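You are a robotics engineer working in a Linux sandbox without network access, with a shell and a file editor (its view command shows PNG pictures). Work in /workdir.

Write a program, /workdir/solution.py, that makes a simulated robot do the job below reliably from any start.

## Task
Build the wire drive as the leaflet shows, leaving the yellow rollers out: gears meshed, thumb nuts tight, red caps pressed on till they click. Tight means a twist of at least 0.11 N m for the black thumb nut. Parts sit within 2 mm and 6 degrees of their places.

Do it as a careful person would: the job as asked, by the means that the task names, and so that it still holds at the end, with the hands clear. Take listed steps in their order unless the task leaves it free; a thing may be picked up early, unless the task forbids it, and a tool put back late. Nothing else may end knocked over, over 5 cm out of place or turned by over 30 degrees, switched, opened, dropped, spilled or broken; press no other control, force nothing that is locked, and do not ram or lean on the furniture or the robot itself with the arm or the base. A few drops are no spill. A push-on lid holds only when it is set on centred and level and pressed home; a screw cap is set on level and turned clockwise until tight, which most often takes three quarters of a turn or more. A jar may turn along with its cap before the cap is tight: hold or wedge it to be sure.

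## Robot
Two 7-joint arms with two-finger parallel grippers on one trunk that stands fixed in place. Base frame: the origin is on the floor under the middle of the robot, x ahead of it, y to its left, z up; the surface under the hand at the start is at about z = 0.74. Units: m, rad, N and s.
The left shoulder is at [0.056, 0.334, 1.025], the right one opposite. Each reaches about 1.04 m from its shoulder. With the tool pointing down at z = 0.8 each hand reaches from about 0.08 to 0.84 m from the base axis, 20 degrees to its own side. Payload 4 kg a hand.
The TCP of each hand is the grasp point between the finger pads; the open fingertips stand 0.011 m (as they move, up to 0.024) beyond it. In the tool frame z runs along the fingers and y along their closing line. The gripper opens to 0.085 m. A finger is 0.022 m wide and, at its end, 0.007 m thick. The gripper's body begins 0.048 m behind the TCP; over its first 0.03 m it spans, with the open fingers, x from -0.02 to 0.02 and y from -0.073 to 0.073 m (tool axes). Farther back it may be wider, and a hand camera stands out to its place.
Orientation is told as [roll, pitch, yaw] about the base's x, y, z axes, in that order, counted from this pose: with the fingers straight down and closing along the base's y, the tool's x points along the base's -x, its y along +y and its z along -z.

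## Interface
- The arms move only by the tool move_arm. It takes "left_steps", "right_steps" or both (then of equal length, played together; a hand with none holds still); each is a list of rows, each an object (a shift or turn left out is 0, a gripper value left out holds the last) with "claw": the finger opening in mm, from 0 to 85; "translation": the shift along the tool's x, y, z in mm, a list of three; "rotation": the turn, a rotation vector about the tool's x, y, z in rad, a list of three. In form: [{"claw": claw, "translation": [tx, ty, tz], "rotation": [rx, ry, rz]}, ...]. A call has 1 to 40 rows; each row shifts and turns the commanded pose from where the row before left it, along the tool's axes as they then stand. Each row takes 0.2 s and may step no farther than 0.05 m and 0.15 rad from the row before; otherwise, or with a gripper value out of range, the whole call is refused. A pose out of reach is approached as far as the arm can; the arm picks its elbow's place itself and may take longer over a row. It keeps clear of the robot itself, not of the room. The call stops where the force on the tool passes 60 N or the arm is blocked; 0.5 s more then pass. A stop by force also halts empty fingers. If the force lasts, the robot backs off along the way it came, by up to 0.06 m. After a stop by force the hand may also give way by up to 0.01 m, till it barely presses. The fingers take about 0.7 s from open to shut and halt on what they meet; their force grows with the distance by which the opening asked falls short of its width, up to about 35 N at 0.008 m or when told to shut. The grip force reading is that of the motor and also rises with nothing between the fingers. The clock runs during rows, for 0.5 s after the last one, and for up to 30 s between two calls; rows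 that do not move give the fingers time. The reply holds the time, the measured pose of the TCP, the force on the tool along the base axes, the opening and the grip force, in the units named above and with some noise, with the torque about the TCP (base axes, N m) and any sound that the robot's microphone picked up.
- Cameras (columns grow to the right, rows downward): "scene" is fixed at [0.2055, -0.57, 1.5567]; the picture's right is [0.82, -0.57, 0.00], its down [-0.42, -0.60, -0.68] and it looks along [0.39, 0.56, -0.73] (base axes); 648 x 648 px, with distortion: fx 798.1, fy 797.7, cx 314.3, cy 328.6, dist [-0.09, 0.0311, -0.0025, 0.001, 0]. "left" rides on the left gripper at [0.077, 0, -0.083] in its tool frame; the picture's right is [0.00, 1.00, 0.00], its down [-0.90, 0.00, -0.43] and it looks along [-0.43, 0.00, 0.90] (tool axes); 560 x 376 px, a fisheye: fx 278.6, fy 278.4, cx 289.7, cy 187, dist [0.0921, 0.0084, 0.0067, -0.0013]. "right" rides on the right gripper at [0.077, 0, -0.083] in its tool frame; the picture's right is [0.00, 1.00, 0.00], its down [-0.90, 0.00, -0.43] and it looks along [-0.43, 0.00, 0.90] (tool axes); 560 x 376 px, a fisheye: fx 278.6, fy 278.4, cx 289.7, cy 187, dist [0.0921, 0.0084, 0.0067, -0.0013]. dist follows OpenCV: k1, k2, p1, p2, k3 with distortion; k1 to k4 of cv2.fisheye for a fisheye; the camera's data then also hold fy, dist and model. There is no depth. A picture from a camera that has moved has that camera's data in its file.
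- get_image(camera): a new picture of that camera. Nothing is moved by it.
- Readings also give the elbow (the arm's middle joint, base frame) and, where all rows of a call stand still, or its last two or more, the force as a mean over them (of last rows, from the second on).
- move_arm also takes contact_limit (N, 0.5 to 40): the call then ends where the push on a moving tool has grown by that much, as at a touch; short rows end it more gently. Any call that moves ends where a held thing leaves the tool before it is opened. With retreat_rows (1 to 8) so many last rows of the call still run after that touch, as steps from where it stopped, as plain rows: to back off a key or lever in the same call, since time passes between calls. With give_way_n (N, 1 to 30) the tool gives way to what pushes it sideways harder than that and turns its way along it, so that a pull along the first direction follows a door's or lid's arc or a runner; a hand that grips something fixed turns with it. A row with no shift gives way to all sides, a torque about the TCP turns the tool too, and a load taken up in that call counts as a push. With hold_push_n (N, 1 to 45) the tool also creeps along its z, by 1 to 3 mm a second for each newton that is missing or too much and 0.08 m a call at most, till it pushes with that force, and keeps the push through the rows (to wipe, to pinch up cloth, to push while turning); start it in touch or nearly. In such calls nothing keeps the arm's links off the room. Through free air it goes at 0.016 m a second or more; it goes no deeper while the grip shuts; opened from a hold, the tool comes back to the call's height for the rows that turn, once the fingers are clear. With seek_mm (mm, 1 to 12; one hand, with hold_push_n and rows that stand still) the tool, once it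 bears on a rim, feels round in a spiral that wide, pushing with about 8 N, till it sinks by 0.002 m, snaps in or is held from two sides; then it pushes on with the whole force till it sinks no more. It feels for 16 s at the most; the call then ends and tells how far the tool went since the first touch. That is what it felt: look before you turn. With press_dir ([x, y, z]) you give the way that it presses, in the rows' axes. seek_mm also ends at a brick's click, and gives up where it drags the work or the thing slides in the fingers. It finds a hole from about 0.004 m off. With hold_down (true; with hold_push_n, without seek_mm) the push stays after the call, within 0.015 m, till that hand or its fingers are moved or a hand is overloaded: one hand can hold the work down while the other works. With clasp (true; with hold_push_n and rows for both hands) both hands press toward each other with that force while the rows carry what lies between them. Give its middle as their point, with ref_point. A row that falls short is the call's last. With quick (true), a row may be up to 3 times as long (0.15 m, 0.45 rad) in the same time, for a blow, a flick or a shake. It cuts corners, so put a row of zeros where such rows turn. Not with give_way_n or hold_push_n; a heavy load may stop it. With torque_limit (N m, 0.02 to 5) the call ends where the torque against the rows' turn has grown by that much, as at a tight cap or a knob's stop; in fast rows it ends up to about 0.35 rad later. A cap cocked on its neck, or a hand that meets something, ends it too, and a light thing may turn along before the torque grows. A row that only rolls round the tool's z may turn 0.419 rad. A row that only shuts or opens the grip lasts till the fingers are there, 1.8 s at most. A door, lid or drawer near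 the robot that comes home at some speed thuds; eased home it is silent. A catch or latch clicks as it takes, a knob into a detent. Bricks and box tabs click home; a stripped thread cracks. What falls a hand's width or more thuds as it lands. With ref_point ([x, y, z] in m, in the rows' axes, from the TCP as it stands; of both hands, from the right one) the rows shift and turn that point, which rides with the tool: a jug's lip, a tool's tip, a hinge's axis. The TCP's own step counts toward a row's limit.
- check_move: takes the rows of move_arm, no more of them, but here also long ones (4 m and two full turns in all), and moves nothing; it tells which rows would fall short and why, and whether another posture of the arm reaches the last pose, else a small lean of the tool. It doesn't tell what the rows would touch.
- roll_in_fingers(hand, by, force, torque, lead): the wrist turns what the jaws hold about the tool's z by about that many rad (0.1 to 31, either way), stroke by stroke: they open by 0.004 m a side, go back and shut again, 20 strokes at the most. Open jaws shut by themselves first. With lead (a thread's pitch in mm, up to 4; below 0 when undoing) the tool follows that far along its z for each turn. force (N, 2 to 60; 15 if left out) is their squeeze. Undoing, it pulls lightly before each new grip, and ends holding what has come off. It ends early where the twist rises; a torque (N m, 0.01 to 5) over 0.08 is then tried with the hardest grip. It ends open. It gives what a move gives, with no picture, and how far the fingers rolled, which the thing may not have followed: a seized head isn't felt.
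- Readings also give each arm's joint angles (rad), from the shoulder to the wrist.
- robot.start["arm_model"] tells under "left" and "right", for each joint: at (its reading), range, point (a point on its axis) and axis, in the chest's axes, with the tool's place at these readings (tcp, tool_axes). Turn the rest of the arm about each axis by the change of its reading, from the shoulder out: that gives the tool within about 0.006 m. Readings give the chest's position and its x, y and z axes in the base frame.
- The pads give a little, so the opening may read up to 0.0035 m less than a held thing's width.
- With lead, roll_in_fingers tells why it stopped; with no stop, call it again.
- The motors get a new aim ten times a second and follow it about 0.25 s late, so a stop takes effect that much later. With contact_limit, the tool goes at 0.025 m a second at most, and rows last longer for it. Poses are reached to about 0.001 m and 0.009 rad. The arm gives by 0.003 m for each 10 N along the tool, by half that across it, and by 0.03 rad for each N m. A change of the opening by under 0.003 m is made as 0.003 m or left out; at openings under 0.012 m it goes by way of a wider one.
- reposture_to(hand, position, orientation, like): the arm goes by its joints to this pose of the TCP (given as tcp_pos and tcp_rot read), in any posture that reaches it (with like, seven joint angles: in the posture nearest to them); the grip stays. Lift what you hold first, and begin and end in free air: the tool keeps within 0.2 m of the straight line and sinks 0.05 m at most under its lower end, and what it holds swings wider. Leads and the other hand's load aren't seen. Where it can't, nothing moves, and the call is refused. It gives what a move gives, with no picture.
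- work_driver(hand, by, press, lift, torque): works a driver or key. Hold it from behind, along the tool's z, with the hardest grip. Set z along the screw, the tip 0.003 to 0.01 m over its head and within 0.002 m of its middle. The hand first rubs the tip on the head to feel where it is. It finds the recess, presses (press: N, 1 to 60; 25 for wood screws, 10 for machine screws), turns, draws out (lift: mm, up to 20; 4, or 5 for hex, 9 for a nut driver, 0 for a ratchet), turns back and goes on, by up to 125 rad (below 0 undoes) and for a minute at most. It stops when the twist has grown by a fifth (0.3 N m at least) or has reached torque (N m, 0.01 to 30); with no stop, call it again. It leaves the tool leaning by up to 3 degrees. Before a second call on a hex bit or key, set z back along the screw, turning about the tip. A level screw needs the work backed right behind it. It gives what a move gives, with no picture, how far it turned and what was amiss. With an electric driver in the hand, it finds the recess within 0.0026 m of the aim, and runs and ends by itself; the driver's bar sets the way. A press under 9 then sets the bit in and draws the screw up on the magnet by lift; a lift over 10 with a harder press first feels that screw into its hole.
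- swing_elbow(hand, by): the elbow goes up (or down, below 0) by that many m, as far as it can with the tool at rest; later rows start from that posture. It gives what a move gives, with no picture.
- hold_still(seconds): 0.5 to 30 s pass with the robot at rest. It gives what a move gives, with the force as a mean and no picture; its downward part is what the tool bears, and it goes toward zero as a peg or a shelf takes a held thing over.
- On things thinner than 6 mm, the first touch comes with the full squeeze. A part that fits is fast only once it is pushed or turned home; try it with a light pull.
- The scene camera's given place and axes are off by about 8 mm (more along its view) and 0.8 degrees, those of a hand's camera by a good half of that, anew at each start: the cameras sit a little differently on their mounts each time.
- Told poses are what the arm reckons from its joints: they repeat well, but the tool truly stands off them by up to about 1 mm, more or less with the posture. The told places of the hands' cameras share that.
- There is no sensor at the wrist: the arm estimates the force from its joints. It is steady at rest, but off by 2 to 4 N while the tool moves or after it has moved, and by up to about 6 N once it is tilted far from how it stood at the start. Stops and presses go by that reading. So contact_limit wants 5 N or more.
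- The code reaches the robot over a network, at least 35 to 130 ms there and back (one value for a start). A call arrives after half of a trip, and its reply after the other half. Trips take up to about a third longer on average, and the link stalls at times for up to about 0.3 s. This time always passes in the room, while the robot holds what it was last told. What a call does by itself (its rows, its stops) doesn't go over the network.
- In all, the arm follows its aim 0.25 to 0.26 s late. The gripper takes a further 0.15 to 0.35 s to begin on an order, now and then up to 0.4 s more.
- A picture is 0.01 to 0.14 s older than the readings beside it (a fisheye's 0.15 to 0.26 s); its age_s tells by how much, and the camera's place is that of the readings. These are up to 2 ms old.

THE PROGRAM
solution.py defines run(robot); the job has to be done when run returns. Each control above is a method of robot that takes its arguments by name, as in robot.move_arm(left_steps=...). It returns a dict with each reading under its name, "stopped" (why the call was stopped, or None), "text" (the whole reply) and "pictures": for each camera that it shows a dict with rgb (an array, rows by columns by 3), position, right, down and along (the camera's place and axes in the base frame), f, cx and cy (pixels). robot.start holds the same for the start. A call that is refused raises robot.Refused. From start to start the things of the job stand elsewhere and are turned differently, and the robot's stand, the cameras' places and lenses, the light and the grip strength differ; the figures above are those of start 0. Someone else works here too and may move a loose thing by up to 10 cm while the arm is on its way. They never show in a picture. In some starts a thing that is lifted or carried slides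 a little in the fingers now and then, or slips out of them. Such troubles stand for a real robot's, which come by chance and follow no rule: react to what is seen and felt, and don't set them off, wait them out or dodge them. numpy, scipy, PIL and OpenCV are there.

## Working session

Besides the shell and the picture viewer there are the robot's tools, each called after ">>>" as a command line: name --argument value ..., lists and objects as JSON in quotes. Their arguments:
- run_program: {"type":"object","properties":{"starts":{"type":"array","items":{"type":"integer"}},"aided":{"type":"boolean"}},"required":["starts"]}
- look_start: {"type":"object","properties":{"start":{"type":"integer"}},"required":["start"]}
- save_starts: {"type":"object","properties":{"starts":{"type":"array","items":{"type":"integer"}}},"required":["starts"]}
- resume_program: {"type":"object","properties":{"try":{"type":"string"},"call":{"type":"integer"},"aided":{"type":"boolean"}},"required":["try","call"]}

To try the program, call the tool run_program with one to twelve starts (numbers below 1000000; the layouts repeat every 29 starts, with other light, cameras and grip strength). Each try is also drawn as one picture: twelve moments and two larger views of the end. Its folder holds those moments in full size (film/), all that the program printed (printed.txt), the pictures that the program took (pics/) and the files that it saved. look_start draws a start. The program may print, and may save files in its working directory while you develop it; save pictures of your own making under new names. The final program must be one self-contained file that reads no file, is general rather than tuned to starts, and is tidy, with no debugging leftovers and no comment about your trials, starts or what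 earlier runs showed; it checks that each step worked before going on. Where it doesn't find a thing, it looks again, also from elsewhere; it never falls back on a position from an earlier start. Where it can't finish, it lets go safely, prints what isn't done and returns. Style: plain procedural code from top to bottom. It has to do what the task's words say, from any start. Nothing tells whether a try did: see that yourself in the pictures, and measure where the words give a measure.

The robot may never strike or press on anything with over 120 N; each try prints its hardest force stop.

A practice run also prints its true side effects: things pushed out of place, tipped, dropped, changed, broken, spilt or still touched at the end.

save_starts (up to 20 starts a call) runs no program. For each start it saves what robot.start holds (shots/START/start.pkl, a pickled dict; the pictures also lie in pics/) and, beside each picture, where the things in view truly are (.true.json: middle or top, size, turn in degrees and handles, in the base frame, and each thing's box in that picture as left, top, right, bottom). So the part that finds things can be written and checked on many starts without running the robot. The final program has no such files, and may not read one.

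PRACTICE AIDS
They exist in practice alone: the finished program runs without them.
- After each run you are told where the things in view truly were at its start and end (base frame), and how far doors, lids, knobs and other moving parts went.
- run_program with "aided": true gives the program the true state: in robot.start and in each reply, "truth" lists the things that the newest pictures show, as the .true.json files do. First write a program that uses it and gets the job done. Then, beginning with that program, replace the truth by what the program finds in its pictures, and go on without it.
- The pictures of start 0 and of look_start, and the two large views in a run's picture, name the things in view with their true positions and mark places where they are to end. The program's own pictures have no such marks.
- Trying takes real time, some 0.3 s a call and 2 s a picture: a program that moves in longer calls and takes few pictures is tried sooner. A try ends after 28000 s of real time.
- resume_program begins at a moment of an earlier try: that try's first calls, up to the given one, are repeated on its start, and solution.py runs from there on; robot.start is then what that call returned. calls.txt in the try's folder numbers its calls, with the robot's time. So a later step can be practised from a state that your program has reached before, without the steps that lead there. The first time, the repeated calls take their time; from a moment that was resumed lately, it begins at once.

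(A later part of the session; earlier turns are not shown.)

```bash
cd /workdir && cat src/40_survey.py src/50_plan.py
```

```text
# ---------------------------------------------------------------- knowing what lies where

CELL = 0.004
GRID = np.stack(np.broadcast_arrays(np.arange(0.0, 1.1, CELL)[:, None], np.arange(-0.8, 0.8, CELL), 0.0), -1)


def look(bot, hand):
    picture = bot.robot.get_image(camera=hand)["pictures"][hand]
    return make_view(picture, bot.read[hand + "_tcp_pos"], bot.read[hand + "_grip_width"], bot.arm[hand].mount)


def view_pose(hand, target, winding, lean, distance):
    """The pose from which the camera has the target in plain sight, ahead of the fingers."""
    pose = np.array([0.0, 0.0, 0.0, yaw_at(hand, target, winding), lean])
    pose[:3] = target - tool_axes(pose) @ (distance * np.array([-0.243, 0.0, 0.97]) + CAMERA_IN_TOOL)
    return within_reach(hand, pose)


def look_from(bot, hand, pose):
    get_to(bot, hand, pose, claw=0.085, rest=2)
    return look(bot, hand)


def table_of(bot, hand):
    """Each arm has its own reckoning of where the plate and the table are."""
    return bot.arm[hand].plate[2] - PLATE_HEIGHT


def body(part):
    return placed(KINDS[part.name].body, part.position, part.axes)


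def radius_of(part):
    return np.linalg.norm((np.vstack(body(part)) - part.position)[:, :2], axis=1).max()


def apart(one, other):
    return np.linalg.norm((one - other)[..., :2], axis=-1)


def on_mat(bot, part):
    return np.vstack(body(part))[:, 2].min() < bot.table + 0.004


def fixture(bot, hand):
    """The plate and all that belongs on it so far."""
    plate = bot.arm[hand].plate
    pieces = [PLATE] + UNDER_PLATE + ON_PLATE + [piece for part in bot.built for piece in body(part)]
    return placed(pieces, plate[:3], turn_z(plate[3]))


def forget(bot, part):
    bot.parts = [other for other in bot.parts if other is not part]


def take_off_list(bot, part):
    """Notes that the mat is bare where this part stood."""
    bot.bare |= apart(GRID, part.position) < radius_of(part) + 0.012
    forget(bot, part)


def notice(bot, hand, view):
    """Brings the list of loose parts and the map of the bare mat up to date."""
    view = masked(view, fixture(bot, hand))
    bare = cv2.erode(np.uint8((view.solid < 0.3) & (view.hidden == 0)), np.ones((3, 3), np.uint8))
    bot.bare |= sample(bare, project(view, GRID + UP * table_of(bot, hand))) > 0
    for part in bot.parts:
        if sample(bare, project(view, part.position + drum((400 * KINDS[part.name].width, 0)))).mean() > 0.7:
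            forget(bot, part)
    for seen in detect(view, table_of(bot, hand)):
        same = [part for part in bot.parts
                if apart(part.position, seen.position) < 0.75 * (radius_of(part) + radius_of(seen))]
        for part in same:
            forget(bot, part)
        part = max(same, key=lambda known: max(known.votes.values()), default=changed(seen, votes={}, failures=[]))
        weight = seen.clarity ** 2 * (seen.score - 0.4) * (5 if seen.name == "yellow roller" else 1)
        part.votes[seen.name] = part.votes.get(seen.name, 0) + weight
        part.name = max(part.votes, key=part.votes.get)
        if seen.clarity >= min(part.clarity, 0.7):
            part.position, part.axes, part.clarity = seen.position, seen.axes, seen.clarity
        bot.parts.append(part)


def lookouts(bot, hand):
    """Poses high over this arm's half of the table, the likeliest first."""
    places = [(0.42, 0.2, 0.0), (0.62, 0.24, -0.25), (0.55, 0.05, 0.0), (0.36, 0.34, 0.0), (0.58, 0.34, -0.1),
              (0.36, 0.02, 0.0), (0.68, 0.1, -0.3)]
    return [np.array([x, y * SIDE[hand], bot.table + SURVEY_HEIGHT, yaw_at(hand, (x, y * SIDE[hand]), 0.3), lean])
            for x, y, lean in places]


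def find_plate(bot, hand):
    """Looks over the table till the plate is found. Returns it, and the views that were taken."""
    views = []
    for count, pose in enumerate(lookouts(bot, hand)):
        views.append(look_from(bot, hand, pose))
        if count > 0:
            score, plate = max(map(spot_plate, views[-2:]), key=lambda found: found[0])
            if score > 0.2:
                views.append(look_from(bot, hand, view_pose(hand, plate[:3], 0.4, 0.0, 0.26)))
                score, plate = spot_plate(views[-1])
                if score > 0.65:
                    return plate, views
    raise Trouble("the fixture plate was not found")


def survey(bot, hand):
    """Finds the plate, learns how this hand's camera is mounted, and notes the parts that lie about."""
    arm = bot.arm[hand]
    for _ in range(3):
        plate, views = find_plate(bot, hand)
        close = [look_from(bot, hand, view_pose(hand, plate[:3], *how))
                 for how in [(0.5, 0, 0.17), (0.5, -0.5, 0.17), (1.4, 0, 0.17), (1.9, -0.45, 0.17),
                             (2.5, 0, 0.17), (3.4, 0, 0.17), (3.4, 0.45, 0.2)]]
        plate, mount = max(spot_plate(close[0]), (0.5, plate), key=lambda found: found[0])[1], arm.mount
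        for count, reaches in [(1, (12, 6, 3)), (3, (12, 6, 3)), (len(close), (10, 5, 2, 1.5, 1.5))]:
            plate, mount, support = calibrate(close[:count], plate, mount, reaches)
        dbg("cal", hand, plate * 1000, (mount - arm.mount) * 1000, support)  #DBG
        if support > 0.6:
            break
    else:
        raise Trouble("the fixture plate could not be measured")
    arm.plate, arm.mount, bot.table = plate, mount, plate[2] - PLATE_HEIGHT
    for view in views + close:
        view.eye, view.axes = camera(view, mount)
        notice(bot, hand, view)
    centre = plate[:3] + turn_z(plate[3]) @ (PINION + 0.004 * UP)
    bot.pinion_tooth = tooth_phase(masked(close[0]), centre, 0.0165, 16) - plate[3]
    dbg("pinion", np.degrees(bot.pinion_tooth))  #DBG


def candidates(bot, name):
    """The loose parts of this kind that are still needed, the surest first."""
    needed = sum(step[0] == name for step in STEPS[len(bot.built):])
    parts = [part for part in bot.parts if part.name == name and len(part.failures) < 6]
    return sorted(parts, key=lambda part: -part.votes[name] / (1 + len(part.failures)))[:needed]


def look_everywhere(bot):
    """Yields views from all over the table, then from each side of the plate, with the hand that took each."""
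    for round_plate in (False, True):
        for hand in sorted(HANDS, key=lambda hand: hand != bot.busy):
            poses = [view_pose(hand, bot.arm[hand].plate[:3] + [x, y * SIDE[hand], 0.0], winding, 0.0, 0.24)
                     for x, y, winding in [(-0.1, 0, 0.4), (0, 0.12, 2.0), (0.12, 0, 3.4), (0.15, 0.15, 3.2)]]
            for pose in poses if round_plate else lookouts(bot, hand):
                yield hand, look_from(bot, hand, pose)


def search(bot, name):
    """Looks about till a part of this kind is seen standing on the table. False if there is none."""
    for hand, view in look_everywhere(bot):
        notice(bot, hand, view)
        if candidates(bot, name):
            return True
    return False


def look_down_at(bot, hand, point):
    """A wide view of the mat all round this point."""
    winding = np.clip(SIDE[hand] * (bot.arm[hand].pose[3] - azimuth(hand, bot.arm[hand].pose)), 0.3, 4.5)
    return look_from(bot, hand, view_pose(hand, np.array([*point[:2], bot.table]), winding, 0.0, 0.27))
# ---------------------------------------------------------------- choosing grasps

PICK_SPARE = 0.009
PLACE_SPARE = 0.005
LEANS = (-0.6, 1.0)


@cache
def hand_points(opening):
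    """Points all over the hand, in the tool's frame. The opening is in whole mm."""
    shares = np.linspace(0, 1, 9)[:, None, None, None]
    points = np.vstack([(piece + shares * (piece[:, None] - piece)).reshape(-1, 3)
                        for piece in fingers(MM * opening) + [PALM] + WRIST])
    return points[np.unique(np.round(points / 0.002), axis=0, return_index=True)[1]]


def hand_at(pose, opening):
    return hand_points(round(opening / MM)) @ tool_axes(pose).T + pose[:3]


def surroundings(bot, hand, but=None):
    """How far each known thing extends in a fan of directions, and how deep each cell lies in unknown ground."""
    plate = bot.arm[hand].plate
    ways = np.vstack([drum((1000, 0))[::2] @ turn_z(plate[3]).T, 2 * UP])
    pieces = fixture(bot, hand) + [piece for part in bot.parts if part is not but for piece in body(part)]
    known = bot.bare & (apart(GRID, plate[:3]) < WORK_AREA) | (apart(GRID, plate[:3]) < 0.125)
    for part in bot.parts:
        known = known | (apart(GRID, part.position) < radius_of(part) + 0.012)
    known = cv2.morphologyEx(np.uint8(known), cv2.MORPH_CLOSE, np.ones((3, 3), np.uint8))
    depth = CELL * (cv2.distanceTransform(1 - known, cv2.DIST_L2, 5) - cv2.distanceTransform(known, cv2.DIST_L2, 5))
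    return SimpleNamespace(ways=ways, limits=np.array([(piece @ ways.T).max(0) for piece in pieces]),
                           depth=depth, table=table_of(bot, hand))


def clearance(room, points, enough):
    """The room that these points have on their way straight down. What is unknown counts as a steep hill."""
    depth = sample(room.depth, (points - GRID[0, 0])[:, [1, 0]] / CELL, 1.0)[0]
    free = min(enough, ((points[:, 2] - room.table) / 2.3 - depth).min())
    along = points @ room.ways.T
    for limits in room.limits[(along.min(0) - room.limits).max(1) < enough]:
        free = min(free, (along[along[:, -1] < limits[-1] + enough] - limits).max(1).min())
    return free


def width_at(part, yaw):
    """The width that the fingers meet when they close on the part at this yaw."""
    if part.name == "guide" and abs(wrap(yaw - turn_of(part.axes), np.pi)) > np.pi / 4:
        return 0.0196
    return KINDS[part.name].width


def grasp_yaws(hand, part, step):
    """The yaws that the wrist can take at the part, in such steps from the part's own turn."""
    first = SIDE[hand] * (turn_of(part.axes) - yaw_at(hand, part.position, 0.25)) % step
    return yaw_at(hand, part.position, np.arange(0.25 + first, 4.8, step))


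def upright_grasps(part, yaws, spare, leans=(0.0,)):
    """Ways to take a part that stands on its foot."""
    shape = KINDS[part.name]
    for lean, yaw in product(leans, yaws):
        width = width_at(part, yaw)
        tips = shape.grip - shape.height / 2 + max(0.0, 0.011 * abs(np.sin(lean)) - 0.0012)
        pose = np.array([*(part.position + UP * tips), yaw, lean])
        pose[:3] -= tool_axes(pose)[:, 2] * fingertip(width)
        yield SimpleNamespace(part=part, pose=pose, width=width, opening=width + spare, cost=4 * abs(lean))


def pinches(part, closing):
    """Ways to pinch a part along about this line: how far up its axis, the width there, and how far askew."""
    shape = KINDS[part.name]
    x, y, z = np.arccos(np.minimum(abs(closing @ part.axes), 1))
    if part.name == "guide":
        return [(0.0, 0.0196, x), (0.0, shape.width, y), (0.0, shape.height, z)]
    across = [(0.004, shape.width), (-0.006, 0.0395)] if part.name == "gear" else [(0.0, shape.width)]
    return [(up, width, np.pi / 2 - z) for up, width in across] + [(0.0, shape.height, z)]


def stray_grasps(hand, part, on_mat):
    """Ways to take a part that lies askew, each with the lean at which it would stand most nearly upright."""
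    shape, axis = KINDS[part.name], part.axes[:, 2]
    slack = np.arctan(shape.width / shape.height) / 2
    for yaw in grasp_yaws(hand, part, 0.1):
        ahead, closing, _ = turn_z(yaw).T
        swing = np.arctan2(axis @ ahead, axis[2])
        for (up, width, skew), lean in product(pinches(part, closing), np.linspace(*LEANS, 9)):
            if skew > (0.65 if part.name == "guide" else 0.35):
                continue
            by_ends = abs(axis @ closing) > 0.7
            end_lean = lean if by_ends else np.clip(lean - swing, *LEANS)
            left_over = np.pi / 2 if by_ends else abs(swing + end_lean - lean)
            axes, point = tool_axes([0, 0, 0, yaw, lean]), part.position + up * axis
            x, y, z = ((np.vstack(body(part)) - point) @ axes).T
            for beyond, aside in product((0.008, 0.005, 0.002), (0.0, 0.006, -0.006)):
                if up > 0 and ((abs(x - aside) < 0.012) & (z < beyond + 0.001) & (abs(y) > width / 2 + 0.003)).any():
                    continue
                pose = np.array([*(point + axes @ [aside, 0.0, beyond - fingertip(width)]), yaw, lean])
                cost = 15 * skew + (12 if on_mat else 3) * max(left_over - slack, 0) + 300 * (0.008 - beyond + abs(aside)) + abs(lean)
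                yield SimpleNamespace(part=part, pose=pose, width=width, opening=width + 0.03 * skew + 0.006, cost=cost,
                                      end_lean=end_lean)


def best_grasp(hand, room, grasps, failures=()):
    """Of these ways to hold a part, that with most room for the hand and a clear sight for its camera, or None."""
    best = None
    for grasp in sorted(grasps, key=lambda grasp: grasp.cost):
        pose, (yaw, lean) = grasp.pose, grasp.pose[3:]
        over = at_height(pose, room.table + TRAVEL_HEIGHT)
        reach = max(stretch(hand, pose), stretch(hand, over))
        cost = (grasp.cost + 0.15 * abs(SIDE[hand] * (yaw - azimuth(hand, pose)) - 1.0) + 10 * max(reach - 0.6, 0)
                + 3 * max(-SIDE[hand] * pose[1], 0) + 2 * sum(other == hand and abs(tried - yaw) < 0.5 for other, tried in failures))
        if reach < (0.36 if lean else 0.2) or SIDE[hand] * pose[1] < -0.15 or best and cost > best.cost:
            continue
        if too_far(hand, pose) or too_far(hand, over) or hand_at(pose, grasp.width)[:, 2].min() < room.table + 0.001:
            continue
        free = clearance(room, hand_at(pose, grasp.opening), 0.006)
        eye = pose[:3] + tool_axes(pose) @ CAMERA_IN_TOOL
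        sight = clearance(room, np.linspace(grasp.part.position + 0.01 * UP, eye, 30), 0.02)
        cost += (0.006 - free + 4 * max(0.002 - free, 0) + 0.1 * (0.02 - sight)) / MM
        if not best or cost < best.cost:
            best = changed(grasp, hand=hand, free=free, cost=cost)
    return best


def seat_of(bot, hand, step, home=False):
    """The part of this step in its place on the plate."""
    name, x, y, home_foot, set_on_foot = step
    plate = bot.arm[hand].plate
    local = MM * np.array([x, y, home_foot if home else set_on_foot]) + UP * KINDS[name].height / 2
    return SimpleNamespace(name=name, position=plate[:3] + turn_z(plate[3]) @ local, axes=turn_z(plate[3] + np.pi / 2))


def plan_place(bot, hand, step):
    seat = seat_of(bot, hand, step)
    yaws = grasp_yaws(hand, seat, np.pi if seat.name == "guide" else np.pi / 90)
    return best_grasp(hand, surroundings(bot, hand), upright_grasps(seat, yaws, PLACE_SPARE))


def plan_pick(bot, step, parts):
    """The best grasp on any of these parts. It is 'direct' if the part can be fitted from that grasp."""
    grasps = []
    for hand in HANDS:
        place = plan_place(bot, hand, step)
        for part in parts:
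            room = surroundings(bot, hand, but=part)
            fitting, any_yaws = [grasp_yaws(hand, part, turn if part.name == "guide" else 0.13) for turn in (np.pi, np.pi / 2)]
            direct = place and best_grasp(hand, room, upright_grasps(part, fitting, PICK_SPARE), part.failures)
            if direct:
                grasps.append(changed(direct, direct=True, cost=direct.cost + 0.5 * place.cost + 0.3 * (hand != bot.busy)))
            if not direct or direct.free < 0.003:
                other = best_grasp(hand, room, upright_grasps(part, any_yaws, PICK_SPARE, 0.15 * np.arange(-3, 4)), part.failures)
                if other:
                    grasps.append(changed(other, direct=False, cost=other.cost + 8))
    if not grasps:
        raise Trouble(f"the {step[0]} is out of reach")
    return min(grasps, key=lambda grasp: grasp.cost)


def plan_rescue(bot, stray):
    """The best grasp on a stray part, by either hand."""
    grasps = []
    for hand in HANDS:
        part = changed(stray, position=stray.position + (bot.arm[hand].plate - bot.arm[stray.seen_by].plate)[:3])
        grasps.append(best_grasp(hand, surroundings(bot, hand), stray_grasps(hand, part, on_mat(bot, part)), bot.failures))
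    if not any(grasps):
        raise Trouble(f"the {stray.name} lies out of reach")
    return min(filter(None, grasps), key=lambda grasp: grasp.cost)


def carrying_pose(held, position, yaw, lean=0.0):
    """The pose of the hand that puts the held part's middle at this position."""
    pose = np.array([*position, yaw, lean])
    pose[:3] -= tool_axes(pose) @ held.offset
    return pose


def plan_set_down(bot, held, step):
    """A free spot on the mat from which the held part can be taken again and fitted: the pose to let go in."""
    hand = held.hand
    room = surroundings(bot, hand)
    plate = bot.arm[hand].plate[:3]
    takers = [taker for taker in HANDS if plan_place(bot, taker, step)]
    spots = GRID[::6, ::6][(room.depth[::6, ::6] < -0.04) & (apart(GRID[::6, ::6], plate) < 0.35)] + UP * room.table
    gaps = [clearance(room, spot[None], 0.06) for spot in spots]
    for lean in held.lean * np.array([1.0, 0.6, 0.0]):
        pose = carrying_pose(held, np.zeros(3), 0.0, lean)
        lowest = min((np.vstack(KINDS[held.name].body) @ (tool_axes(pose) @ held.axes)[2]).min(),
                     hand_at(pose, held.width)[:, 2].min() - 0.0015)
        grasps = []
        for spot, gap in zip(spots, gaps):
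            if gap > 0.04 and any(0.25 < apart(spot, shoulder(taker)) < 0.66 and SIDE[taker] * spot[1] > -0.12 for taker in takers):
                part = SimpleNamespace(position=spot - lowest * UP, axes=np.eye(3))
                cost = 200 * (0.06 - gap) + 15 * apart(spot, plate - [0.1, 0.0, 0.0])
                grasps += [SimpleNamespace(part=part, pose=carrying_pose(held, part.position, yaw, lean), width=held.width,
                                           opening=held.width + 0.016, cost=cost) for yaw in grasp_yaws(hand, part, 0.4)]
        grasp = best_grasp(hand, room, grasps)
        if grasp and grasp.free > 0.002:
            return grasp.pose
    raise Trouble(f"there is no free spot for the {held.name}")
```

```bash
cd /workdir && cat src/60_handle.py src/65_recover.py
```

```text
# ---------------------------------------------------------------- picking up and setting down

def lower(bot, hand, pose, pace=0.003, limit=8, **options):
    """Goes to the pose slowly and stops at a touch. Returns how far above it the hand is then."""
    move(bot, hand, pose, pace=pace, contact_limit=limit, **options)
    return measured(bot, hand)[0][2] - pose[2]


def holding(bot, held):
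    return "left the tool" not in (bot.read["stopped"] or "") and bot.read[held.hand + "_grip_width"] > held.width - 0.0045


def look_at_grip(bot, hand, pieces=()):
    """A view in which the edges of a part count up to the pads that hold it."""
    view = look(bot, hand)
    return changed(view, hidden=cover(view, own_hand(view)[2:] + list(pieces), 2))


def hover(bot, grasp, gap):
    """Brings the open fingers this far over the grasp. Returns the view from there, or None if they don't get there."""
    hand = grasp.hand
    if not get_to(bot, hand, grasp.pose, claw=grasp.opening):
        return None
    if lower(bot, hand, raised(grasp.pose, gap), pace=0.005, limit=12, rest=2) > 0.003:
        dbg("blocked above")  #DBG
        return None
    return look(bot, hand)


def aim(bot, grasp):
    """Looks closely at the part from over it. Returns it as seen, or None if it isn't right."""
    hand, part, name = grasp.hand, grasp.part, grasp.part.name
    expected = changed(part)
    view = hover(bot, grasp, 0.04 - KINDS[name].grip)
    if view:
        notice(bot, hand, view)
        seen = pin_down(masked(view, fixture(bot, hand)), expected, table_of(bot, hand))
        dbg("aim", name, part.name, seen.position * 1000, (seen.position - expected.position) * 1000, "yaw", turn_of(seen.axes), "fit", seen.fit, "score", seen.score, part.votes)  #DBG
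        if part.name == name and seen.fit > 0.5 and seen.score > 0.17:
            bot.parts = [other for other in bot.parts if apart(other.position, seen.position) > radius_of(seen)] + [part]
            part.position, part.axes = seen.position, seen.axes
            return seen
    notice(bot, hand, look_down_at(bot, hand, expected.position))
    return None


def close_on(bot, grasp, too_wide):
    """Lowers the fingers round the part and shuts them. True if they have met about its width."""
    hand = grasp.hand
    lower(bot, hand, at_height(grasp.pose, bot.arm[hand].pose[2] - 0.003))
    gap = lower(bot, hand, grasp.pose)
    dbg("down err", (measured(bot, hand)[0] - grasp.pose[:3]) * 1000)  #DBG
    if gap > 0.0015:
        dbg("blocked")  #DBG
        return False
    if -0.0035 < set_claw(bot, hand, grasp.width - 0.009) - grasp.width < too_wide:
        return True
    dbg("bad width", bot.read[hand + "_grip_width"])  #DBG
    set_claw(bot, hand, grasp.opening)
    return False


def lift(bot, grasp, part, end_lean):
    """Takes the gripped part up. Returns how it lies in the hand, or None if it isn't held."""
    hand = grasp.hand
    position, axes = measured(bot, hand)
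    top = max(piece[:, 2].max() for piece in fixture(bot, hand))
    under = position[2] - np.vstack(body(part))[:, 2].min() if end_lean == grasp.pose[4] else 0.045
    held = SimpleNamespace(hand=hand, name=part.name, width=grasp.width, lean=end_lean, height=top - bot.table + under + 0.014,
                           offset=(part.position - position) @ axes, axes=axes.T @ part.axes)
    bot.held = held
    if not on_mat(bot, part):
        lower(bot, hand, raised(grasp.pose, 0.025), limit=15)
        if holding(bot, held) and bot.read["stopped"]:
            dbg("stuck")  #DBG
            let_go(bot, held, grasp.opening - grasp.width)
            return None
    if holding(bot, held):
        rise(bot, hand, held.height)
    return held if holding(bot, held) else lost(bot, held)


def pick_up(bot, grasp):
    """Takes a part that stands on the mat. Returns how it lies in the hand, or None if it isn't held."""
    hand, part = grasp.hand, grasp.part
    yaw, lean = grasp.pose[3:]
    part.failures.append((hand, yaw))
    seen = aim(bot, grasp)
    if seen is None:
        return None
    if part.name == "guide":
        yaw += wrap(turn_of(seen.axes) - yaw, np.pi / 2)
    final = best_grasp(hand, surroundings(bot, hand, but=part), upright_grasps(seen, [yaw], PICK_SPARE, [lean]))
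    if not final or final.width != grasp.width or abs(yaw - grasp.pose[3]) > 0.3 or final.free < min(grasp.free - 0.0005, 0.002):
        dbg("replan", final and final.free, grasp.free, yaw - grasp.pose[3])  #DBG
        return None
    if not close_on(bot, final, 0.0015):
        return None
    gripped = refine([look_at_grip(bot, hand, fixture(bot, hand))], seen, 0.001 * np.eye(3)[:2], [0.04 * UP])
    dbg("held", bot.read[hand + "_grip_width"], "shift", (gripped.position - seen.position) * 1000, "twist", wrap(turn_of(gripped.axes) - turn_of(seen.axes)), "fit", gripped.fit)  #DBG
    take_off_list(bot, part)
    return lift(bot, final, gripped, lean)


def in_fingers(bot, held):
    """Looks how the held part lies now: it may have slid along the fingers or swung about their closing line."""
    view = look_at_grip(bot, held.hand)
    maps, (position, axes) = edge_maps(view), measured(bot, held.hand)
    guesses = []
    for swing in np.arange(-0.5, 0.51, 0.125):
        for slide in np.arange(-0.002, 0.0101, 0.001):
            guess = SimpleNamespace(name=held.name, position=position + axes @ (held.offset + slide * UP),
                                    axes=axes @ turn_y(swing) @ held.axes)
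            guesses.append(changed(guess, score=edge_scores(view, maps, *edges_of(view, guess), 1).max()))
    guesses.sort(key=lambda guess: -guess.score)
    shifts, turns = (axes * [0.0004, 0.0004, 0.0015]).T, 0.05 * axes.T[1:]
    return max((refine([view], guess, shifts, turns) for guess in guesses[:4]), key=lambda part: part.fit + part.score)


def lost(bot, held):
    """Lets a part that has slipped from the fingers come to rest, and notes where it fell."""
    print(f"The {held.name} slipped out of the fingers.")
    bot.held, bot.stray = None, measured(bot, held.hand)[0]
    bot.read = bot.robot.hold_still(seconds=2)


def carry(bot, held, pose):
    """Takes the held part over this pose, just high enough to clear the fixture. False if it was lost on the way."""
    for _ in range(2):
        arrived = travel(bot, held.hand, pose, held.height)
        if not holding(bot, held):
            lost(bot, held)
            return False
        if arrived:
            return True
        park(bot, held.hand)
    raise Trouble(f"the arm can't get to where the {held.name} is to go")


def let_go(bot, held, spare):
    set_claw(bot, held.hand, max(held.width, bot.read[held.hand + "_grip_width"]) + spare)
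    bot.held = None


def set_down(bot, held, step):
    """Puts the held part on a free spot of the mat, as nearly upright as it can be turned."""
    hand = held.hand
    pose = plan_set_down(bot, held, step)
    dbg("set down", pose)  #DBG
    if not carry(bot, held, pose):
        return
    for gap, pace, limit in [(0.012, 0.005, 12), (-0.001, 0.002, 8)]:
        left = lower(bot, hand, raised(pose, gap), pace, limit)
        dbg("set down gap", (gap + left) * 1000)  #DBG
        if not holding(bot, held):
            return lost(bot, held)
    let_go(bot, held, 0.016)
    bot.stray = pose[:3] + tool_axes(pose) @ held.offset
    rise(bot, hand)
# ---------------------------------------------------------------- getting back a part that has fallen

def views_round(bot, hand, point, in_front=()):
    """Views of this point from all sides, as slanting as the reach and the room allow."""
    room, views = surroundings(bot, hand), []
    for winding in (0.3, 1.4, 2.5, 3.6, 4.7):
        for lean in (-0.5, -0.25, 0.0, 0.25, 0.5):
            pose = view_pose(hand, point, winding, lean, 0.19)
            pose[2] = max(pose[2], bot.table + TRAVEL_HEIGHT)
            if stretch(hand, pose) > 0.3 and clearance(room, hand_at(pose, 0.085), 0.01) > 0:
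                views.append(masked(look_from(bot, hand, pose), in_front))
                break
    return views


def spots_round(point, low, high):
    return point + MM * np.mgrid[tuple(slice(start, end, 1.5) for start, end in zip(low, high))].reshape(3, -1).T


def examine(bot, name, point):
    """The part of this kind that lies on the mat near the point, or None."""
    hand = min(HANDS, key=lambda hand: apart(point, shoulder(hand)) + 0.1 * (hand != bot.busy))
    point = np.array([*point[:2], table_of(bot, hand)])
    views = views_round(bot, hand, point + 0.01 * UP, fixture(bot, hand)[:1])
    part = len(views) > 1 and locate(views, name, spots_round(point, (-14, -14, 4), (15, 15, 23)))
    dbg("examine", name, point * 1000, len(views), part and (part.position * 1000, np.degrees(tilt_of(part)), part.fit, part.score))  #DBG
    return changed(part, seen_by=hand) if part and part.fit > 0.55 and part.score > 0.2 else None


def examine_plate(bot, name):
    """The likeliest place of a part of this kind on the fixture, or None, and the views that were taken."""
    hand = bot.busy
    plate, room = bot.arm[hand].plate, surroundings(bot, hand)
    views = views_round(bot, hand, plate[:3] + 0.015 * UP)
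    spots = spots_round(np.zeros(3), (-75, -85, -6), (100, 86, 66)) @ turn_z(plate[3]).T + plate[:3]
    along, gap = np.float32(spots) @ np.float32(room.ways.T), np.inf
    for limits in np.float32(room.limits):
        gap = np.minimum(gap, (along - limits).max(1))
    free = (gap < 0.04) & (spots[:, 2] > plate[2] + 0.004 * (apart(spots, plate[:3]) < 0.05) - 0.006)
    for part in bot.built:
        if part.name != "gear" or "roller" not in name:
            free &= np.linalg.norm(spots - plate[:3] - turn_z(plate[3]) @ part.position, axis=1) > 0.011
    part = locate(views, name, spots[free])
    dbg("examine plate", name, len(views), part and ((part.position - plate[:3]) @ turn_z(plate[3]) * 1000, np.degrees(tilt_of(part)), part.fit, part.score))  #DBG
    return part and changed(part, seen_by=hand), views


def new_things(bot, hand, view, name):
    """Where things of this part's colour lie that are not on the list, each with the share of the mat there that was bare."""
    known = fixture(bot, hand) + [piece for part in bot.parts for piece in body(part)]
    for pixel, colour in blobs(masked(view, known, 4), table_of(bot, hand)):
        point = on_level(view, pixel, table_of(bot, hand) + 0.01)
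        if colour in (KINDS[name].colour, "grey") and apart(point, bot.arm[hand].plate[:3]) < WORK_AREA:
            yield point, bot.bare[apart(GRID, point) < 0.012].mean() * (1 if colour == KINDS[name].colour else 0.5)


def find_stray(bot, name):
    """Finds a part that lies in an unknown way: near where it fell, on the fixture, or anywhere on the table."""
    things, tried = [], []

    def follow_up(hand, views, share):
        things.extend(thing for view in views for thing in new_things(bot, hand, view, name))
        for point, was_bare in sorted(things, key=lambda thing: apart(thing[0], bot.stray) - thing[1]):
            if was_bare >= share and len(tried) < 12 and all(apart(point, other) > 0.02 for other in tried):
                tried.append(point)
                dbg("new thing", point * 1000, was_bare)  #DBG
                part = examine(bot, name, point)
                if part:
                    return part
        return None

    part = follow_up(bot.busy, [look_down_at(bot, bot.busy, bot.stray)], 0.7)
    if part:
        return part
    on_plate, views = examine_plate(bot, name)
    if on_plate and on_plate.fit > 0.58 and on_plate.score > 0.27:
        return on_plate
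    part = follow_up(bot.busy, views, 0.7)
    for hand, view in look_everywhere(bot):
        part = part or follow_up(hand, [view], 0.7)
        if part:
            return part
    part = on_plate if on_plate and on_plate.fit > 0.5 and on_plate.score > 0.2 else follow_up(bot.busy, [], 0.0)
    if not part:
        raise Trouble(f"no {name} was found")
    return part


def rescue(bot, stray, step):
    """Takes a stray part and sets it down on the mat, turned toward upright."""
    grasp = plan_rescue(bot, stray)
    hand, part = grasp.hand, grasp.part
    dbg("RESCUE", hand, grasp.pose, "end", grasp.end_lean, "width", grasp.width, "free", grasp.free * 1000, "cost", grasp.cost)  #DBG
    bot.failures.append((hand, grasp.pose[3]))
    view = hover(bot, grasp, 0.04)
    if not view:
        return
    seen = refine([masked(view)], part, 0.0007 * np.eye(3), 0.02 * np.eye(3))
    dbg("hover", (seen.position - part.position) * 1000, seen.fit)  #DBG
    grasp.pose[:3] += seen.position - part.position
    if seen.fit > 0.3 and close_on(bot, grasp, grasp.opening - grasp.width - 0.003):
        dbg("held", bot.read[hand + "_grip_width"])  #DBG
        held = lift(bot, grasp, seen, grasp.end_lean)
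        if held:
            bot.failures.clear()
            set_down(bot, held, step)
```

```bash
cd /workdir && cat src/70_build.py src/x_dev.py exp/force.py; cat anom.sh dl.sh t_loc.py lib.py; ls runs | tail -30
```

```text
# ---------------------------------------------------------------- fitting the parts

FASTENED = ("thumb nut", "cap")


def meshing_tooth(bot, step):
    """Where a tooth of this gear has to point, on the plate, to meet a gap of the wheel that drives it."""
    place = MM * np.array([*step[1:3], 0.0])
    driver, tooth, count = PINION, bot.pinion_tooth, 16
    for part in bot.built:
        if apart(part.position, place) < 0.04:
            driver, tooth, count = part.position, turn_of(part.axes), 18
    way = np.arctan2(*(place - driver)[[1, 0]])
    return way + np.pi - wrap(tooth - way, 2 * np.pi / count) * count / 18 + np.pi / 18


def slide_on(bot, held, seat, pose):
    """Lowers the held part onto its post; a gear that lands on teeth is turned till it meshes. True if it went on."""
    hand, arm = held.hand, bot.arm[held.hand]
    lower(bot, hand, raised(arm.pose, -0.004))
    dbg("entry err", (measured(bot, hand)[0] - pose[:3]) * 1000, bot.read[hand + "_tcp_rot"])  #DBG
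    goal = raised(pose, -0.002)
    for twist in (0.045, -0.045, 0.09, -0.09, 0.135, -0.135, 0.18, 0.0) if held.name == "gear" else (0.0, 0.0):
        if not holding(bot, held):
            return False
        gap = lower(bot, hand, goal, pace=0.002) - 0.002
        dbg("gap", gap * 1000, (measured(bot, hand)[0] - pose[:3])[:2] * 1000, bot.read[hand + "_ft_force"])  #DBG
        if holding(bot, held) and gap > 0.0015:
            part = in_fingers(bot, held)
            gap = part.position[2] - seat.position[2] if tilt_of(part) < 0.08 else np.inf
            dbg("in fingers", (part.position - seat.position) * 1000, "tilt", np.degrees(tilt_of(part)), part.fit, part.score)  #DBG
        if gap < 0.002 or gap == np.inf or not holding(bot, held):
            break
        goal[3] = pose[3] + twist
        move(bot, hand, raised(arm.pose, 0.002), at_height(goal, arm.pose[2] + 0.002), pace=0.002)
    return holding(bot, held) and gap < 0.002


def tighten(bot, hand, home):
    """Runs the thumb nut down its stud, taking it anew after each two turns or so. True if it got tight."""
    arm, nut = bot.arm[hand], KINDS["thumb nut"]
    grip = home.position + UP * (0.007 + fingertip(nut.width))
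    for _ in range(6):
        bot.read = bot.robot.roll_in_fingers(hand=hand, by=14, force=25, torque=0.22, lead=1.0)
        follow_reading(bot, hand, 1)
        dbg("rolled", bot.read.get("fingers rolled"), bot.arm[hand].pose, (arm.pose[:3] - grip) * 1000, bot.read[hand + "_grip_width"])  #DBG
        if "torque asked for" in (bot.read["stopped"] or ""):
            return True
        if bot.read["stopped"] or abs(arm.pose[2] - grip[2]) > 0.002:
            set_claw(bot, hand, nut.width + 0.008)
            lower(bot, hand, np.array([*grip, arm.pose[3], 0.0]))
    return False


def press_cap(bot, hand, seat):
    """Presses the cap with the shut fingertips till it clicks."""
    arm = bot.arm[hand]
    top = np.array([*(seat.position + UP * (KINDS["cap"].height / 2 + fingertip(0.0))), arm.pose[3], 0.0])
    move(bot, hand, at_height(arm.pose, top[2] + 0.012), raised(top, 0.012), pace=0.01)
    set_claw(bot, hand, 0.0)
    gap = lower(bot, hand, raised(top, -0.003), pace=0.002)
    dbg("cap touch", gap * 1000 - 3)  #DBG
    for force in (30, 45, 45):
        play(bot, hand, [STILL] * 10, hold_push_n=force)
        follow_reading(bot, hand, 1)
        dbg("press", force, (arm.pose - top)[:3] * 1000, bot.read[hand + "_ft_force"])  #DBG
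        if bot.fast:
            break


def inspect(bot, hand, step, twist):
    """Looks at the part on the plate. Returns it as seen if it sits in its place, or None."""
    arm, seat = bot.arm[hand], seat_of(bot, hand, step, home=True)
    seat.axes = turn_z(twist)
    move(bot, hand, at_height(arm.pose, bot.table + 0.125), pace=0.02, rest=2)
    move(bot, hand, arm.pose, claw=0.06, rest=3)
    view = look(bot, hand)
    seen = refine([masked(view)], seat, np.diag([0.0004, 0.0004, 0.002]), [0.05 * UP])
    off = seen.position - seat.position
    dbg("inspect", step, off * 1000, wrap(turn_of(seen.axes) - twist), seen.fit)  #DBG
    return seen if seen.fit > 0.55 and np.linalg.norm(off) < 0.002 else None


def record(bot, hand, step, part):
    """Adds the part of this step to those on the plate, in the plate's frame."""
    plate = bot.arm[hand].plate
    position, frame = seat_of(bot, hand, step, home=True).position - plate[:3], turn_z(plate[3])
    bot.built.append(SimpleNamespace(name=part.name, position=position @ frame, axes=turn_z(turn_of(part.axes) - plate[3])))
    bot.stray, bot.fast, bot.failures = None, False, []


def fasten(bot, hand, step):
    """Tightens the nut or presses the cap that the hand stands at."""
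    bot.held = None
    if step[0] == "thumb nut":
        bot.fast = tighten(bot, hand, seat_of(bot, hand, step, home=True))
    else:
        press_cap(bot, hand, seat_of(bot, hand, step))


def fit(bot, held, step):
    """Fits the held part. If it doesn't end in its place, it is noted as a stray."""
    hand, arm = held.hand, bot.arm[held.hand]
    place = plan_place(bot, hand, step)
    seat, yaw = place.part, place.pose[3]
    twist = turn_of(DOWN @ held.axes)
    if held.name == "gear":
        yaw += wrap(arm.plate[3] + meshing_tooth(bot, step) - twist - yaw, KINDS["gear"].period)
    elif held.name == "guide":
        yaw += wrap(turn_of(seat.axes) - twist - yaw, np.pi)
    # The rollers of a pair all but touch, so the second one keeps a little to its own side.
    aside = turn_z(arm.plate[3])[:, 0] * (0.0004 if held.name == "black roller" else 0.0)
    pose = carrying_pose(held, seat.position + aside, yaw)
    dbg("place", step, pose, "free", place.free * 1000, "cost", place.cost)  #DBG
    if not carry(bot, held, pose):
        return
    bot.fast = False
    if not slide_on(bot, held, seat, pose):
        return set_down(bot, held, step) if holding(bot, held) else lost(bot, held)
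    twist += arm.pose[3]
    bot.stray = seat.position
    if held.name != "thumb nut":
        let_go(bot, held, PLACE_SPARE)
    if held.name in FASTENED:
        fasten(bot, hand, step)
    part = inspect(bot, hand, step, twist)
    if part and (bot.fast or held.name not in FASTENED):
        record(bot, hand, step, part)
    if held.name == "thumb nut":
        park(bot, hand)


def fetch(bot, step):
    """Takes a part for this step from the mat and fits it, or moves it to where it can be taken better."""
    name = step[0]
    if not candidates(bot, name) and not search(bot, name):
        bot.stray = bot.arm[bot.busy].plate[:3]
        return
    grasp = plan_pick(bot, step, candidates(bot, name))
    dbg("PICK", name, grasp.hand, grasp.pose, "direct", grasp.direct, "free", grasp.free * 1000, "cost", grasp.cost)  #DBG
    held = pick_up(bot, grasp)
    if held:
        (fit if grasp.direct else set_down)(bot, held, step)
    elif bot.stray is None and len(grasp.part.failures) == 3:
        part = examine(bot, name, grasp.part.position)
        if part:
            take_off_list(bot, grasp.part)
            bot.stray = part.position
            rescue(bot, part, step)


def recover(bot, step):
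    """Looks how the stray part lies, and does the next thing that it needs."""
    part = find_stray(bot, step[0])
    hand, bot.stray = part.seen_by, part.position
    home, set_on = seat_of(bot, hand, step, home=True), seat_of(bot, hand, step)
    on_post = tilt_of(part) < 0.09 and apart(part.position, home.position) < 0.002 and part.position[2] < set_on.position[2] + 0.0025
    if on_mat(bot, part) and tilt_of(part) < 0.15:
        bot.parts.append(changed(part, axes=turn_z(turn_of(part.axes)), votes={part.name: 7.0}, clarity=2.0, failures=[]))
        bot.stray = None
    elif not on_post:
        bot.fast = False
        rescue(bot, part, step)
    elif part.name not in FASTENED or bot.fast and part.position[2] < home.position[2] + 0.002:
        record(bot, hand, step, part)
    else:
        grasp = plan_place(bot, hand, step)
        pose = raised(grasp.pose, min(part.position[2] - set_on.position[2], 0.0))
        if get_to(bot, hand, pose, claw=grasp.opening) and lower(bot, hand, pose) < 0.0015:
            fasten(bot, hand, step)


def install(bot, step):
    """Works at this step of the leaflet till its part is seen in its place."""
    count = len(bot.built)
    for _ in range(30):
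        (fetch if bot.stray is None else recover)(bot, step)
        if len(bot.built) > count:
            return
    raise Trouble(f"the {step[0]} could not be fitted")


def clear_away(bot):
    """Puts down what is still held, on a free spot or else right below, and takes the hand away."""
    hand = bot.busy
    with suppress(Trouble, bot.robot.Refused):
        if bot.held:
            set_down(bot, bot.held, STEPS[len(bot.built)])
    with suppress(bot.robot.Refused):
        if bot.held:
            lower(bot, hand, at_height(bot.arm[hand].pose, bot.table))
            let_go(bot, bot.held, 0.01)
        park(bot, hand)


def run(robot):
    arms = {hand: SimpleNamespace(position=np.zeros(3), axes=DOWN, pose=np.zeros(5), plate=None, parked=False,
                                  mount=np.r_[CAMERA_IN_TOOL @ CAMERA_AXES, 0.0, 0.0, 0.0]) for hand in HANDS}
    bot = SimpleNamespace(robot=robot, read=robot.start, arm=arms, table=TABLE_GUESS, busy="left", held=None,
                          parts=[], built=[], bare=np.zeros(GRID.shape[:2], bool), pinion_tooth=0.0,
                          stray=None, fast=False, failures=[])
    dev_start(bot)  #DBG
    try:
        for hand in HANDS:
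            follow_reading(bot, hand, 1)
            park(bot, hand)
        for hand in HANDS:
            survey(bot, hand)
        dev_parts(bot)  #DBG
        for step in STEPS:
            install(bot, step)
        look_from(bot, bot.busy, view_pose(bot.busy, bot.arm[bot.busy].plate[:3], 0.5, 0.0, 0.24))  #DBG
        print("The wire drive is built.")
    except (Trouble, robot.Refused) as trouble:
        print(f"Stopped, as {trouble}. Not done:", ", ".join(step[0] for step in STEPS[len(bot.built):]))
    clear_away(bot)
import pickle, time as _time, traceback, copy
np.set_printoptions(precision=3, suppress=True, linewidth=200)
_DEV = SimpleNamespace(file=None, bot=None, views=[], t0=_time.time())
def _fmt(a):
    if isinstance(a, (float, np.floating)): return '%.3f' % a
    if isinstance(a, dict): return '{' + ', '.join(f'{k}: {_fmt(v)}' for k, v in a.items()) + '}'
    return str(a)
def dbg(*args):
    if _DEV.file: print('%6.1f' % _DEV.bot.read.get('clock', 0), *map(_fmt, args), file=_DEV.file, flush=True)
class _Proxy:
    def __init__(self, robot): self.r = robot; self.Refused = robot.Refused; self.start = robot.start; self.n = 0
    def __getattr__(self, name):
        def call(**kw):
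            r = getattr(self.r, name)(**kw); self.n += 1
            extra = {k: str(v)[:160] for k, v in r.items() if not k.startswith(('left', 'right', 'chest', 'arm_')) and k not in ('text', 'clock', 'pictures', 'truth') and v is not None}
            if extra and name != 'get_image': dbg('   call', self.n, name, extra)
            if name == 'get_image':
                b = _DEV.bot; h = kw['camera']
                _DEV.views.append(dict(hand=h, read={k: v for k, v in b.read.items() if k not in ('pictures', 'text', 'truth')}, picture=r['pictures'][h], truth=r.get('truth'), call=self.n,
                                       built=[vars(p).copy() for p in b.built], parts=[copy.deepcopy(vars(p)) for p in b.parts], held=b.held and vars(b.held).copy(), by=[f.name for f in traceback.extract_stack()[-5:-2]]))
                dbg('   view', len(_DEV.views) - 1, 'call', self.n, _DEV.views[-1]['by'][-2:], b.read[h + '_joint angles'])
            return r
        return call
def dev_start(bot):
    _DEV.file = open('dbg.txt', 'w'); _DEV.bot = bot; bot.robot = _Proxy(bot.robot)
def dev_parts(bot):
    for p in sorted(bot.parts, key=lambda p: p.name): dbg('part', p.name, p.position, p.clarity, p.votes)
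_run = run
def run(robot):
    try: _run(robot)
    finally:
        b = _DEV.bot
        pickle.dump(dict(views=_DEV.views, cal={h: (b.arm[h].plate, b.arm[h].mount) for h in HANDS}, bare=b.bare), open('log.pkl', 'wb'))
        print('real %.0f s, clock %.0f, pictures %d' % (_time.time() - _DEV.t0, b.read.get('clock', 0), len(_DEV.views)))
# test harness: lets go of parts on the way, to exercise the recovery
_fit, _rng, _dropped = fit, None, set()
def fit(bot, held, step):
    global _rng
    _rng = _rng or np.random.default_rng(int(bot.robot.start['pictures']['scene']['rgb'].sum()))
    if step in _dropped or _rng.random() > P_DROP.get(step[0], .3):
        _dropped.add(step)
        return _fit(bot, held, step)
    _dropped.add(step)
    hand = held.hand; arm = bot.arm[hand]
    place = plan_place(bot, hand, step)
    pose = at_height(carrying_pose(held, place.part.position, place.pose[3]), bot.table + held.height)
    way = unit((pose - arm.pose) * [1, 1, 0, 0, 0])
    d = _rng.uniform(0.01, D_MAX)
    move(bot, hand, pose - way * (d + .04))
    rows = [{'translation': (1000 * s * way[:3] @ arm.axes).tolist()} for s in (.04, min(d, .04))] + [{}] * 3
    rows[1]['claw'] = 1000 * held.width + 4
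    bot.read = bot.robot.move_arm(**{hand + '_steps': rows})
    follow_reading(bot, hand, 1)
    dbg('FORCED', step, d * 1000)
    lost(bot, held)
_recover = recover
def recover(bot, step):
    n = len(_DEV.views)
    _recover(bot, step)
_find = find_stray
def find_stray(bot, name):
    part = _find(bot, name)
    near = [(np.linalg.norm(t['centre'] - part.position), t) for l in _DEV.views[-5:] for t in l['truth'] or [] if name.split()[0] in t['name'] and name.split()[-1] in t['name']]
    p = bot.arm[part.seen_by].plate
    line = '%s at %s tilt %.0f' % (name, np.round((part.position - p[:3]) @ turn_z(p[3]) * 1000).astype(int), np.degrees(tilt_of(part)))
    if near:
        d, t = min(near, key=lambda x: x[0]); line += ' (true %d, off %.1f)' % (t['tilt'], d * 1000)
    print(' ', line); dbg('FOUND', line)
    return part
P_DROP = {'gear': .35, 'blue roller': .4, 'black roller': .4, 'guide': .9, 'thumb nut': .6, 'cap': .6}
D_MAX = .12
#!/bin/bash
for d in "$@"; do echo "== $d"; ./dl.sh $d 400 | awk '
/ PICK /{ if ($0 ~ /direct False/ || $(NF-2)<2.5) print; next}
/ place /{ if ($(NF-2)<1.5) print; next}
/ aim /{ for(i=1;i<=NF;i++) if($i=="fit") f=$(i+1); for(i=1;i<=NF;i++) if($i=="score") s=$(i+1); if (f<0.62||s<0.22||$3!=$(3+($4=="roller"||$4=="nut")+1)) print; next}
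/ inspect /{ if ($NF<0.66) print; next}
/ gap /{ if ($2=="gap" && $3>1.0) print; next}
/ held /{ if (NF>4 && $NF<0.45) print; next}
/ cal /{ if ($NF<0.7) print; next}
/ part | pinion | down err | entry err | rolled | cap touch | press 30 |heard: snap|fingers rolled|holes|set down gap|changed by as much/{next}
{print}' | cut -c1-${W:-170}; done
#!/bin/bash
grep -v "   view" $1/dbg.txt | sed -e "s/np.float[0-9]*(\([-0-9]*\.[0-9]\{0,2\}\)[0-9]*)/\1/g; s/array//g" | sed -e "s/, [a-z]* joints allow a turn about the tool's z of: \[[^]]*\]//; s/[a-z]* joints allow a turn about the tool's z of: \[[^]]*\]\(, \)\?//" | grep -v "{}$" | cut -c1-${2:-200}
from drops import *
import sys
D=[d for d in all_drops() if len(d[1])>1]
sel=[int(a) for a in sys.argv[1:]] or range(len(D))
for n in sel:
    r,vs,name,t=D[n]
    views=[masked(RV(r,i)) for i in vs[1:]]
    c=np.array(t['centre'])
    spots=c+[.003,-.004,.002]+np.mgrid[-.014:.0145:.0015,-.014:.0145:.0015,-.014:.0145:.0015].reshape(3,-1).T
    t0=time.time();p=locate(views,name,spots);t1=time.time()
    bot=RB(r,vs[-1]);bot.failures=[];p.seen_by=bot.busy
    bot.parts=[q for q in bot.parts if apart(q.position,c)>.02]
    g=plan_rescue(bot,p)
    print(n,r,name,'tilt',t['tilt'],np.round((p.position-c)*1000,1),'tilt %.0f fit %.2f score %.3f colour %.2f'%(np.degrees(tilt_of(p)),p.fit,p.score,colour_share(views,name,c[None])[0]),'%.1fs %.1fs'%(t1-t0,time.time()-t1))
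    print('      ',g.hand,g.pose[3:],'end %.2f w %.1f free %.1f cost %.1f'%(g.end_lean,g.width*1000,g.free*1000,g.cost))
    cv2.imwrite(f'v/loc{n}.png',np.hstack([crop(v,c,60,1.5,pieces=placed(fingers(g.opening)[:2],g.pose[:3],tool_axes(g.pose)),pts=edges_of(v,p)[0]) for v in views]))
import glob,time,pickle,sys,functools,copy
for f in sorted(glob.glob('/workdir/src/[0-9]*.py')): exec(compile(open(f).read(),f,'exec'))
from data import *
from mont import mont
from truthlib import truth
np.set_printoptions(precision=2,suppress=True,linewidth=170)
MOUNT0=np.r_[CAMERA_IN_TOOL@CAMERA_AXES,0,0,0]
def V(l,mount=MOUNT0): return make_view(l[2],l[1][l[0]+'_tcp_pos'],l[1][l[0]+'_grip_width'],mount)
def draw(v,pieces,sc=1,im=None,col=(0,255,255)):
    if im is None: im=cv2.resize(v.rgb[:,:,::-1].astype(np.uint8),None,fx=sc,fy=sc,interpolation=cv2.INTER_CUBIC)
    for p in pieces: cv2.polylines(im,[np.round(((project(v,contour(p,v.eye,.001)[0])+.5)*sc-.5)*16).astype(np.int32)],True,col,1,cv2.LINE_AA,4)
    return im
import os
if os.path.exists('/workdir/cal.pkl'): CAL=pickle.load(open('/workdir/cal.pkl','rb'))
def W(s,i):
    l=log(s)[i];return V(l,CAL[s,l[0]][1])
NAME={'drive gear':'gear','grooved blue roller':'blue roller','plain black roller':'black roller','grooved yellow roller':'yellow roller','brass wire guide':'guide','black thumb nut':'thumb nut','red axle cap':'cap'}
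def HID(s,i,v):
    p=CAL[s,log(s)[i][0]][0]
    return cover(v,own_hand(v)+placed([PLATE]+UNDER_PLATE+ON_PLATE,p[:3],turn_z(p[3])),2)
def dbg(*a): print(*a)
@functools.lru_cache(4)
def R(run): return pickle.load(open(glob.glob(f'/workdir/runs/{run}')[0]+'/log.pkl','rb'))
def RV(run,i):
    d=R(run);l=d['views'][i];h=l['hand'];return make_view(l['picture'],l['read'][h+'_tcp_pos'],l['read'][h+'_grip_width'],d['cal'][h][1])
def RB(run,i):
    d=R(run);l=d['views'][i]
    return SimpleNamespace(arm={h:SimpleNamespace(plate=d['cal'][h][0],mount=d['cal'][h][1]) for h in HANDS},table=.74,busy=l['hand'],parts=[SimpleNamespace(**p) for p in copy.deepcopy(l['parts'])],built=[SimpleNamespace(**p) for p in l['built']],bare=d['bare'].copy(),held=l['held'] and SimpleNamespace(**l['held']),read=l['read'])
def crop(v,c,r=70,sc=2.4,pieces=(),pts=None):
    u=np.clip(project(v,np.array(c,float)).astype(int),r,[560-r,376-r]);im=draw(v,pieces,sc)
    if pts is not None:
        for q in (project(v,pts)+.5)*sc-.5: cv2.circle(im,(int(q[0]),int(q[1])),0,(255,255,0),1)
    return im[int((u[1]-r)*sc):int((u[1]+r)*sc),int((u[0]-r)*sc):int((u[0]+r)*sc)]
020_start28
020_start3
020_start5
020_start7
020_start9
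021_start0
022_start1
022_start9
023_start33
023_start35
023_start37
023_start39
023_start40
023_start42
023_start44
023_start45
024_start4
026_start76
027_start76
027_start77
027_start79
027_start81
027_start82
027_start83
028_start11
028_start13
028_start19
028_start24
028_start26
028_start27
```

```bash
cd /workdir && cp -r src src_v24 && for r in runs/028_*; do echo "== $r"; grep -E "new thing|examine|FORCED|FOUND" $r/dbg.txt | grep -v "   view" | sed -e "s/np.float[0-9]*(\([-0-9]*\.[0-9]\{0,2\}\)[0-9]*)/\1/g; s/array//g" | cut -c1-150 | awk '/FORCED/{n=0} {n++; if(n<=30) print}' | awk '/new thing/{c++} /FORCED/{if(l) print l, "things", c; l=$0; c=0} END{print l, "things", c}'; done
```

```text
== runs/028_start11
  98.5 FORCED ('gear', -18, 30, 0, 0) 106.681 things 1
 252.0 FORCED ('gear', 18, -30, 0, 0) 39.965 things 3
 494.3 FORCED ('blue roller', -18, -30, 8, 8) 10.233 things 1
 619.1 FORCED ('black roller', 18, 30, 8, 8) 100.118 things 1
 689.5 FORCED ('black roller', 18, -30, 8, 8) 94.257 things 12
== runs/028_start13
 329.7 FORCED ('guide', 0, 0, 8, 8) 48.544 things 2
 506.8 FORCED ('thumb nut', -18, 30, 20.8, 26.5) 109.314 things 2
 816.1 FORCED ('thumb nut', -18, -30, 20.8, 26.5) 78.226 things 2
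1126.9 FORCED ('cap', 18, 30, 20.8, 21.8) 51.884 things 3
== runs/028_start19
 423.6 FORCED ('black roller', 18, 30, 8, 8) 79.698 things 2
 587.5 FORCED ('black roller', 18, -30, 8, 8) 31.517 things 1
 719.1 FORCED ('guide', 0, 0, 8, 8) 13.762 things 0
 772.0 FORCED ('thumb nut', -18, 30, 20.8, 26.5) 12.648 things 8
1273.8 FORCED ('thumb nut', -18, -30, 20.8, 26.5) 38.073 things 2
1583.1 FORCED ('cap', 18, 30, 20.8, 21.8) 20.378 things 2
== runs/028_start24
 136.7 FORCED ('gear', -18, -30, 0, 0) 106.683 things 2
 392.7 FORCED ('blue roller', -18, -30, 8, 8) 84.814 things 2
 605.8 FORCED ('guide', 0, 0, 8, 8) 88.909 things 2
 750.5 FORCED ('thumb nut', -18, 30, 20.8, 26.5) 115.574 things 2
1296.5 FORCED ('cap', 18, 30, 20.8, 21.8) 28.231 things 1
1435.0 FORCED ('cap', 18, -30, 20.8, 21.8) 21.709 things 0
== runs/028_start26
 121.7 FORCED ('gear', -18, -30, 0, 0) 42.021 things 13
== runs/028_start27
 106.8 FORCED ('gear', -18, 30, 0, 0) 65.918 things 2
 353.2 FORCED ('blue roller', -18, 30, 8, 8) 42.101 things 1
 480.4 FORCED ('blue roller', -18, -30, 8, 8) 61.565 things 2
 700.0 FORCED ('black roller', 18, -30, 8, 8) 13.450 things 1
 833.3 FORCED ('guide', 0, 0, 8, 8) 58.990 things 2
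 963.9 FORCED ('thumb nut', -18, 30, 20.8, 26.5) 75.898 things 1
1282.1 FORCED ('thumb nut', -18, -30, 20.8, 26.5) 48.840 things 1
1599.9 FORCED ('cap', 18, 30, 20.8, 21.8) 65.586 things 1
1780.7 FORCED ('cap', 18, -30, 20.8, 21.8) 48.712 things 1
```

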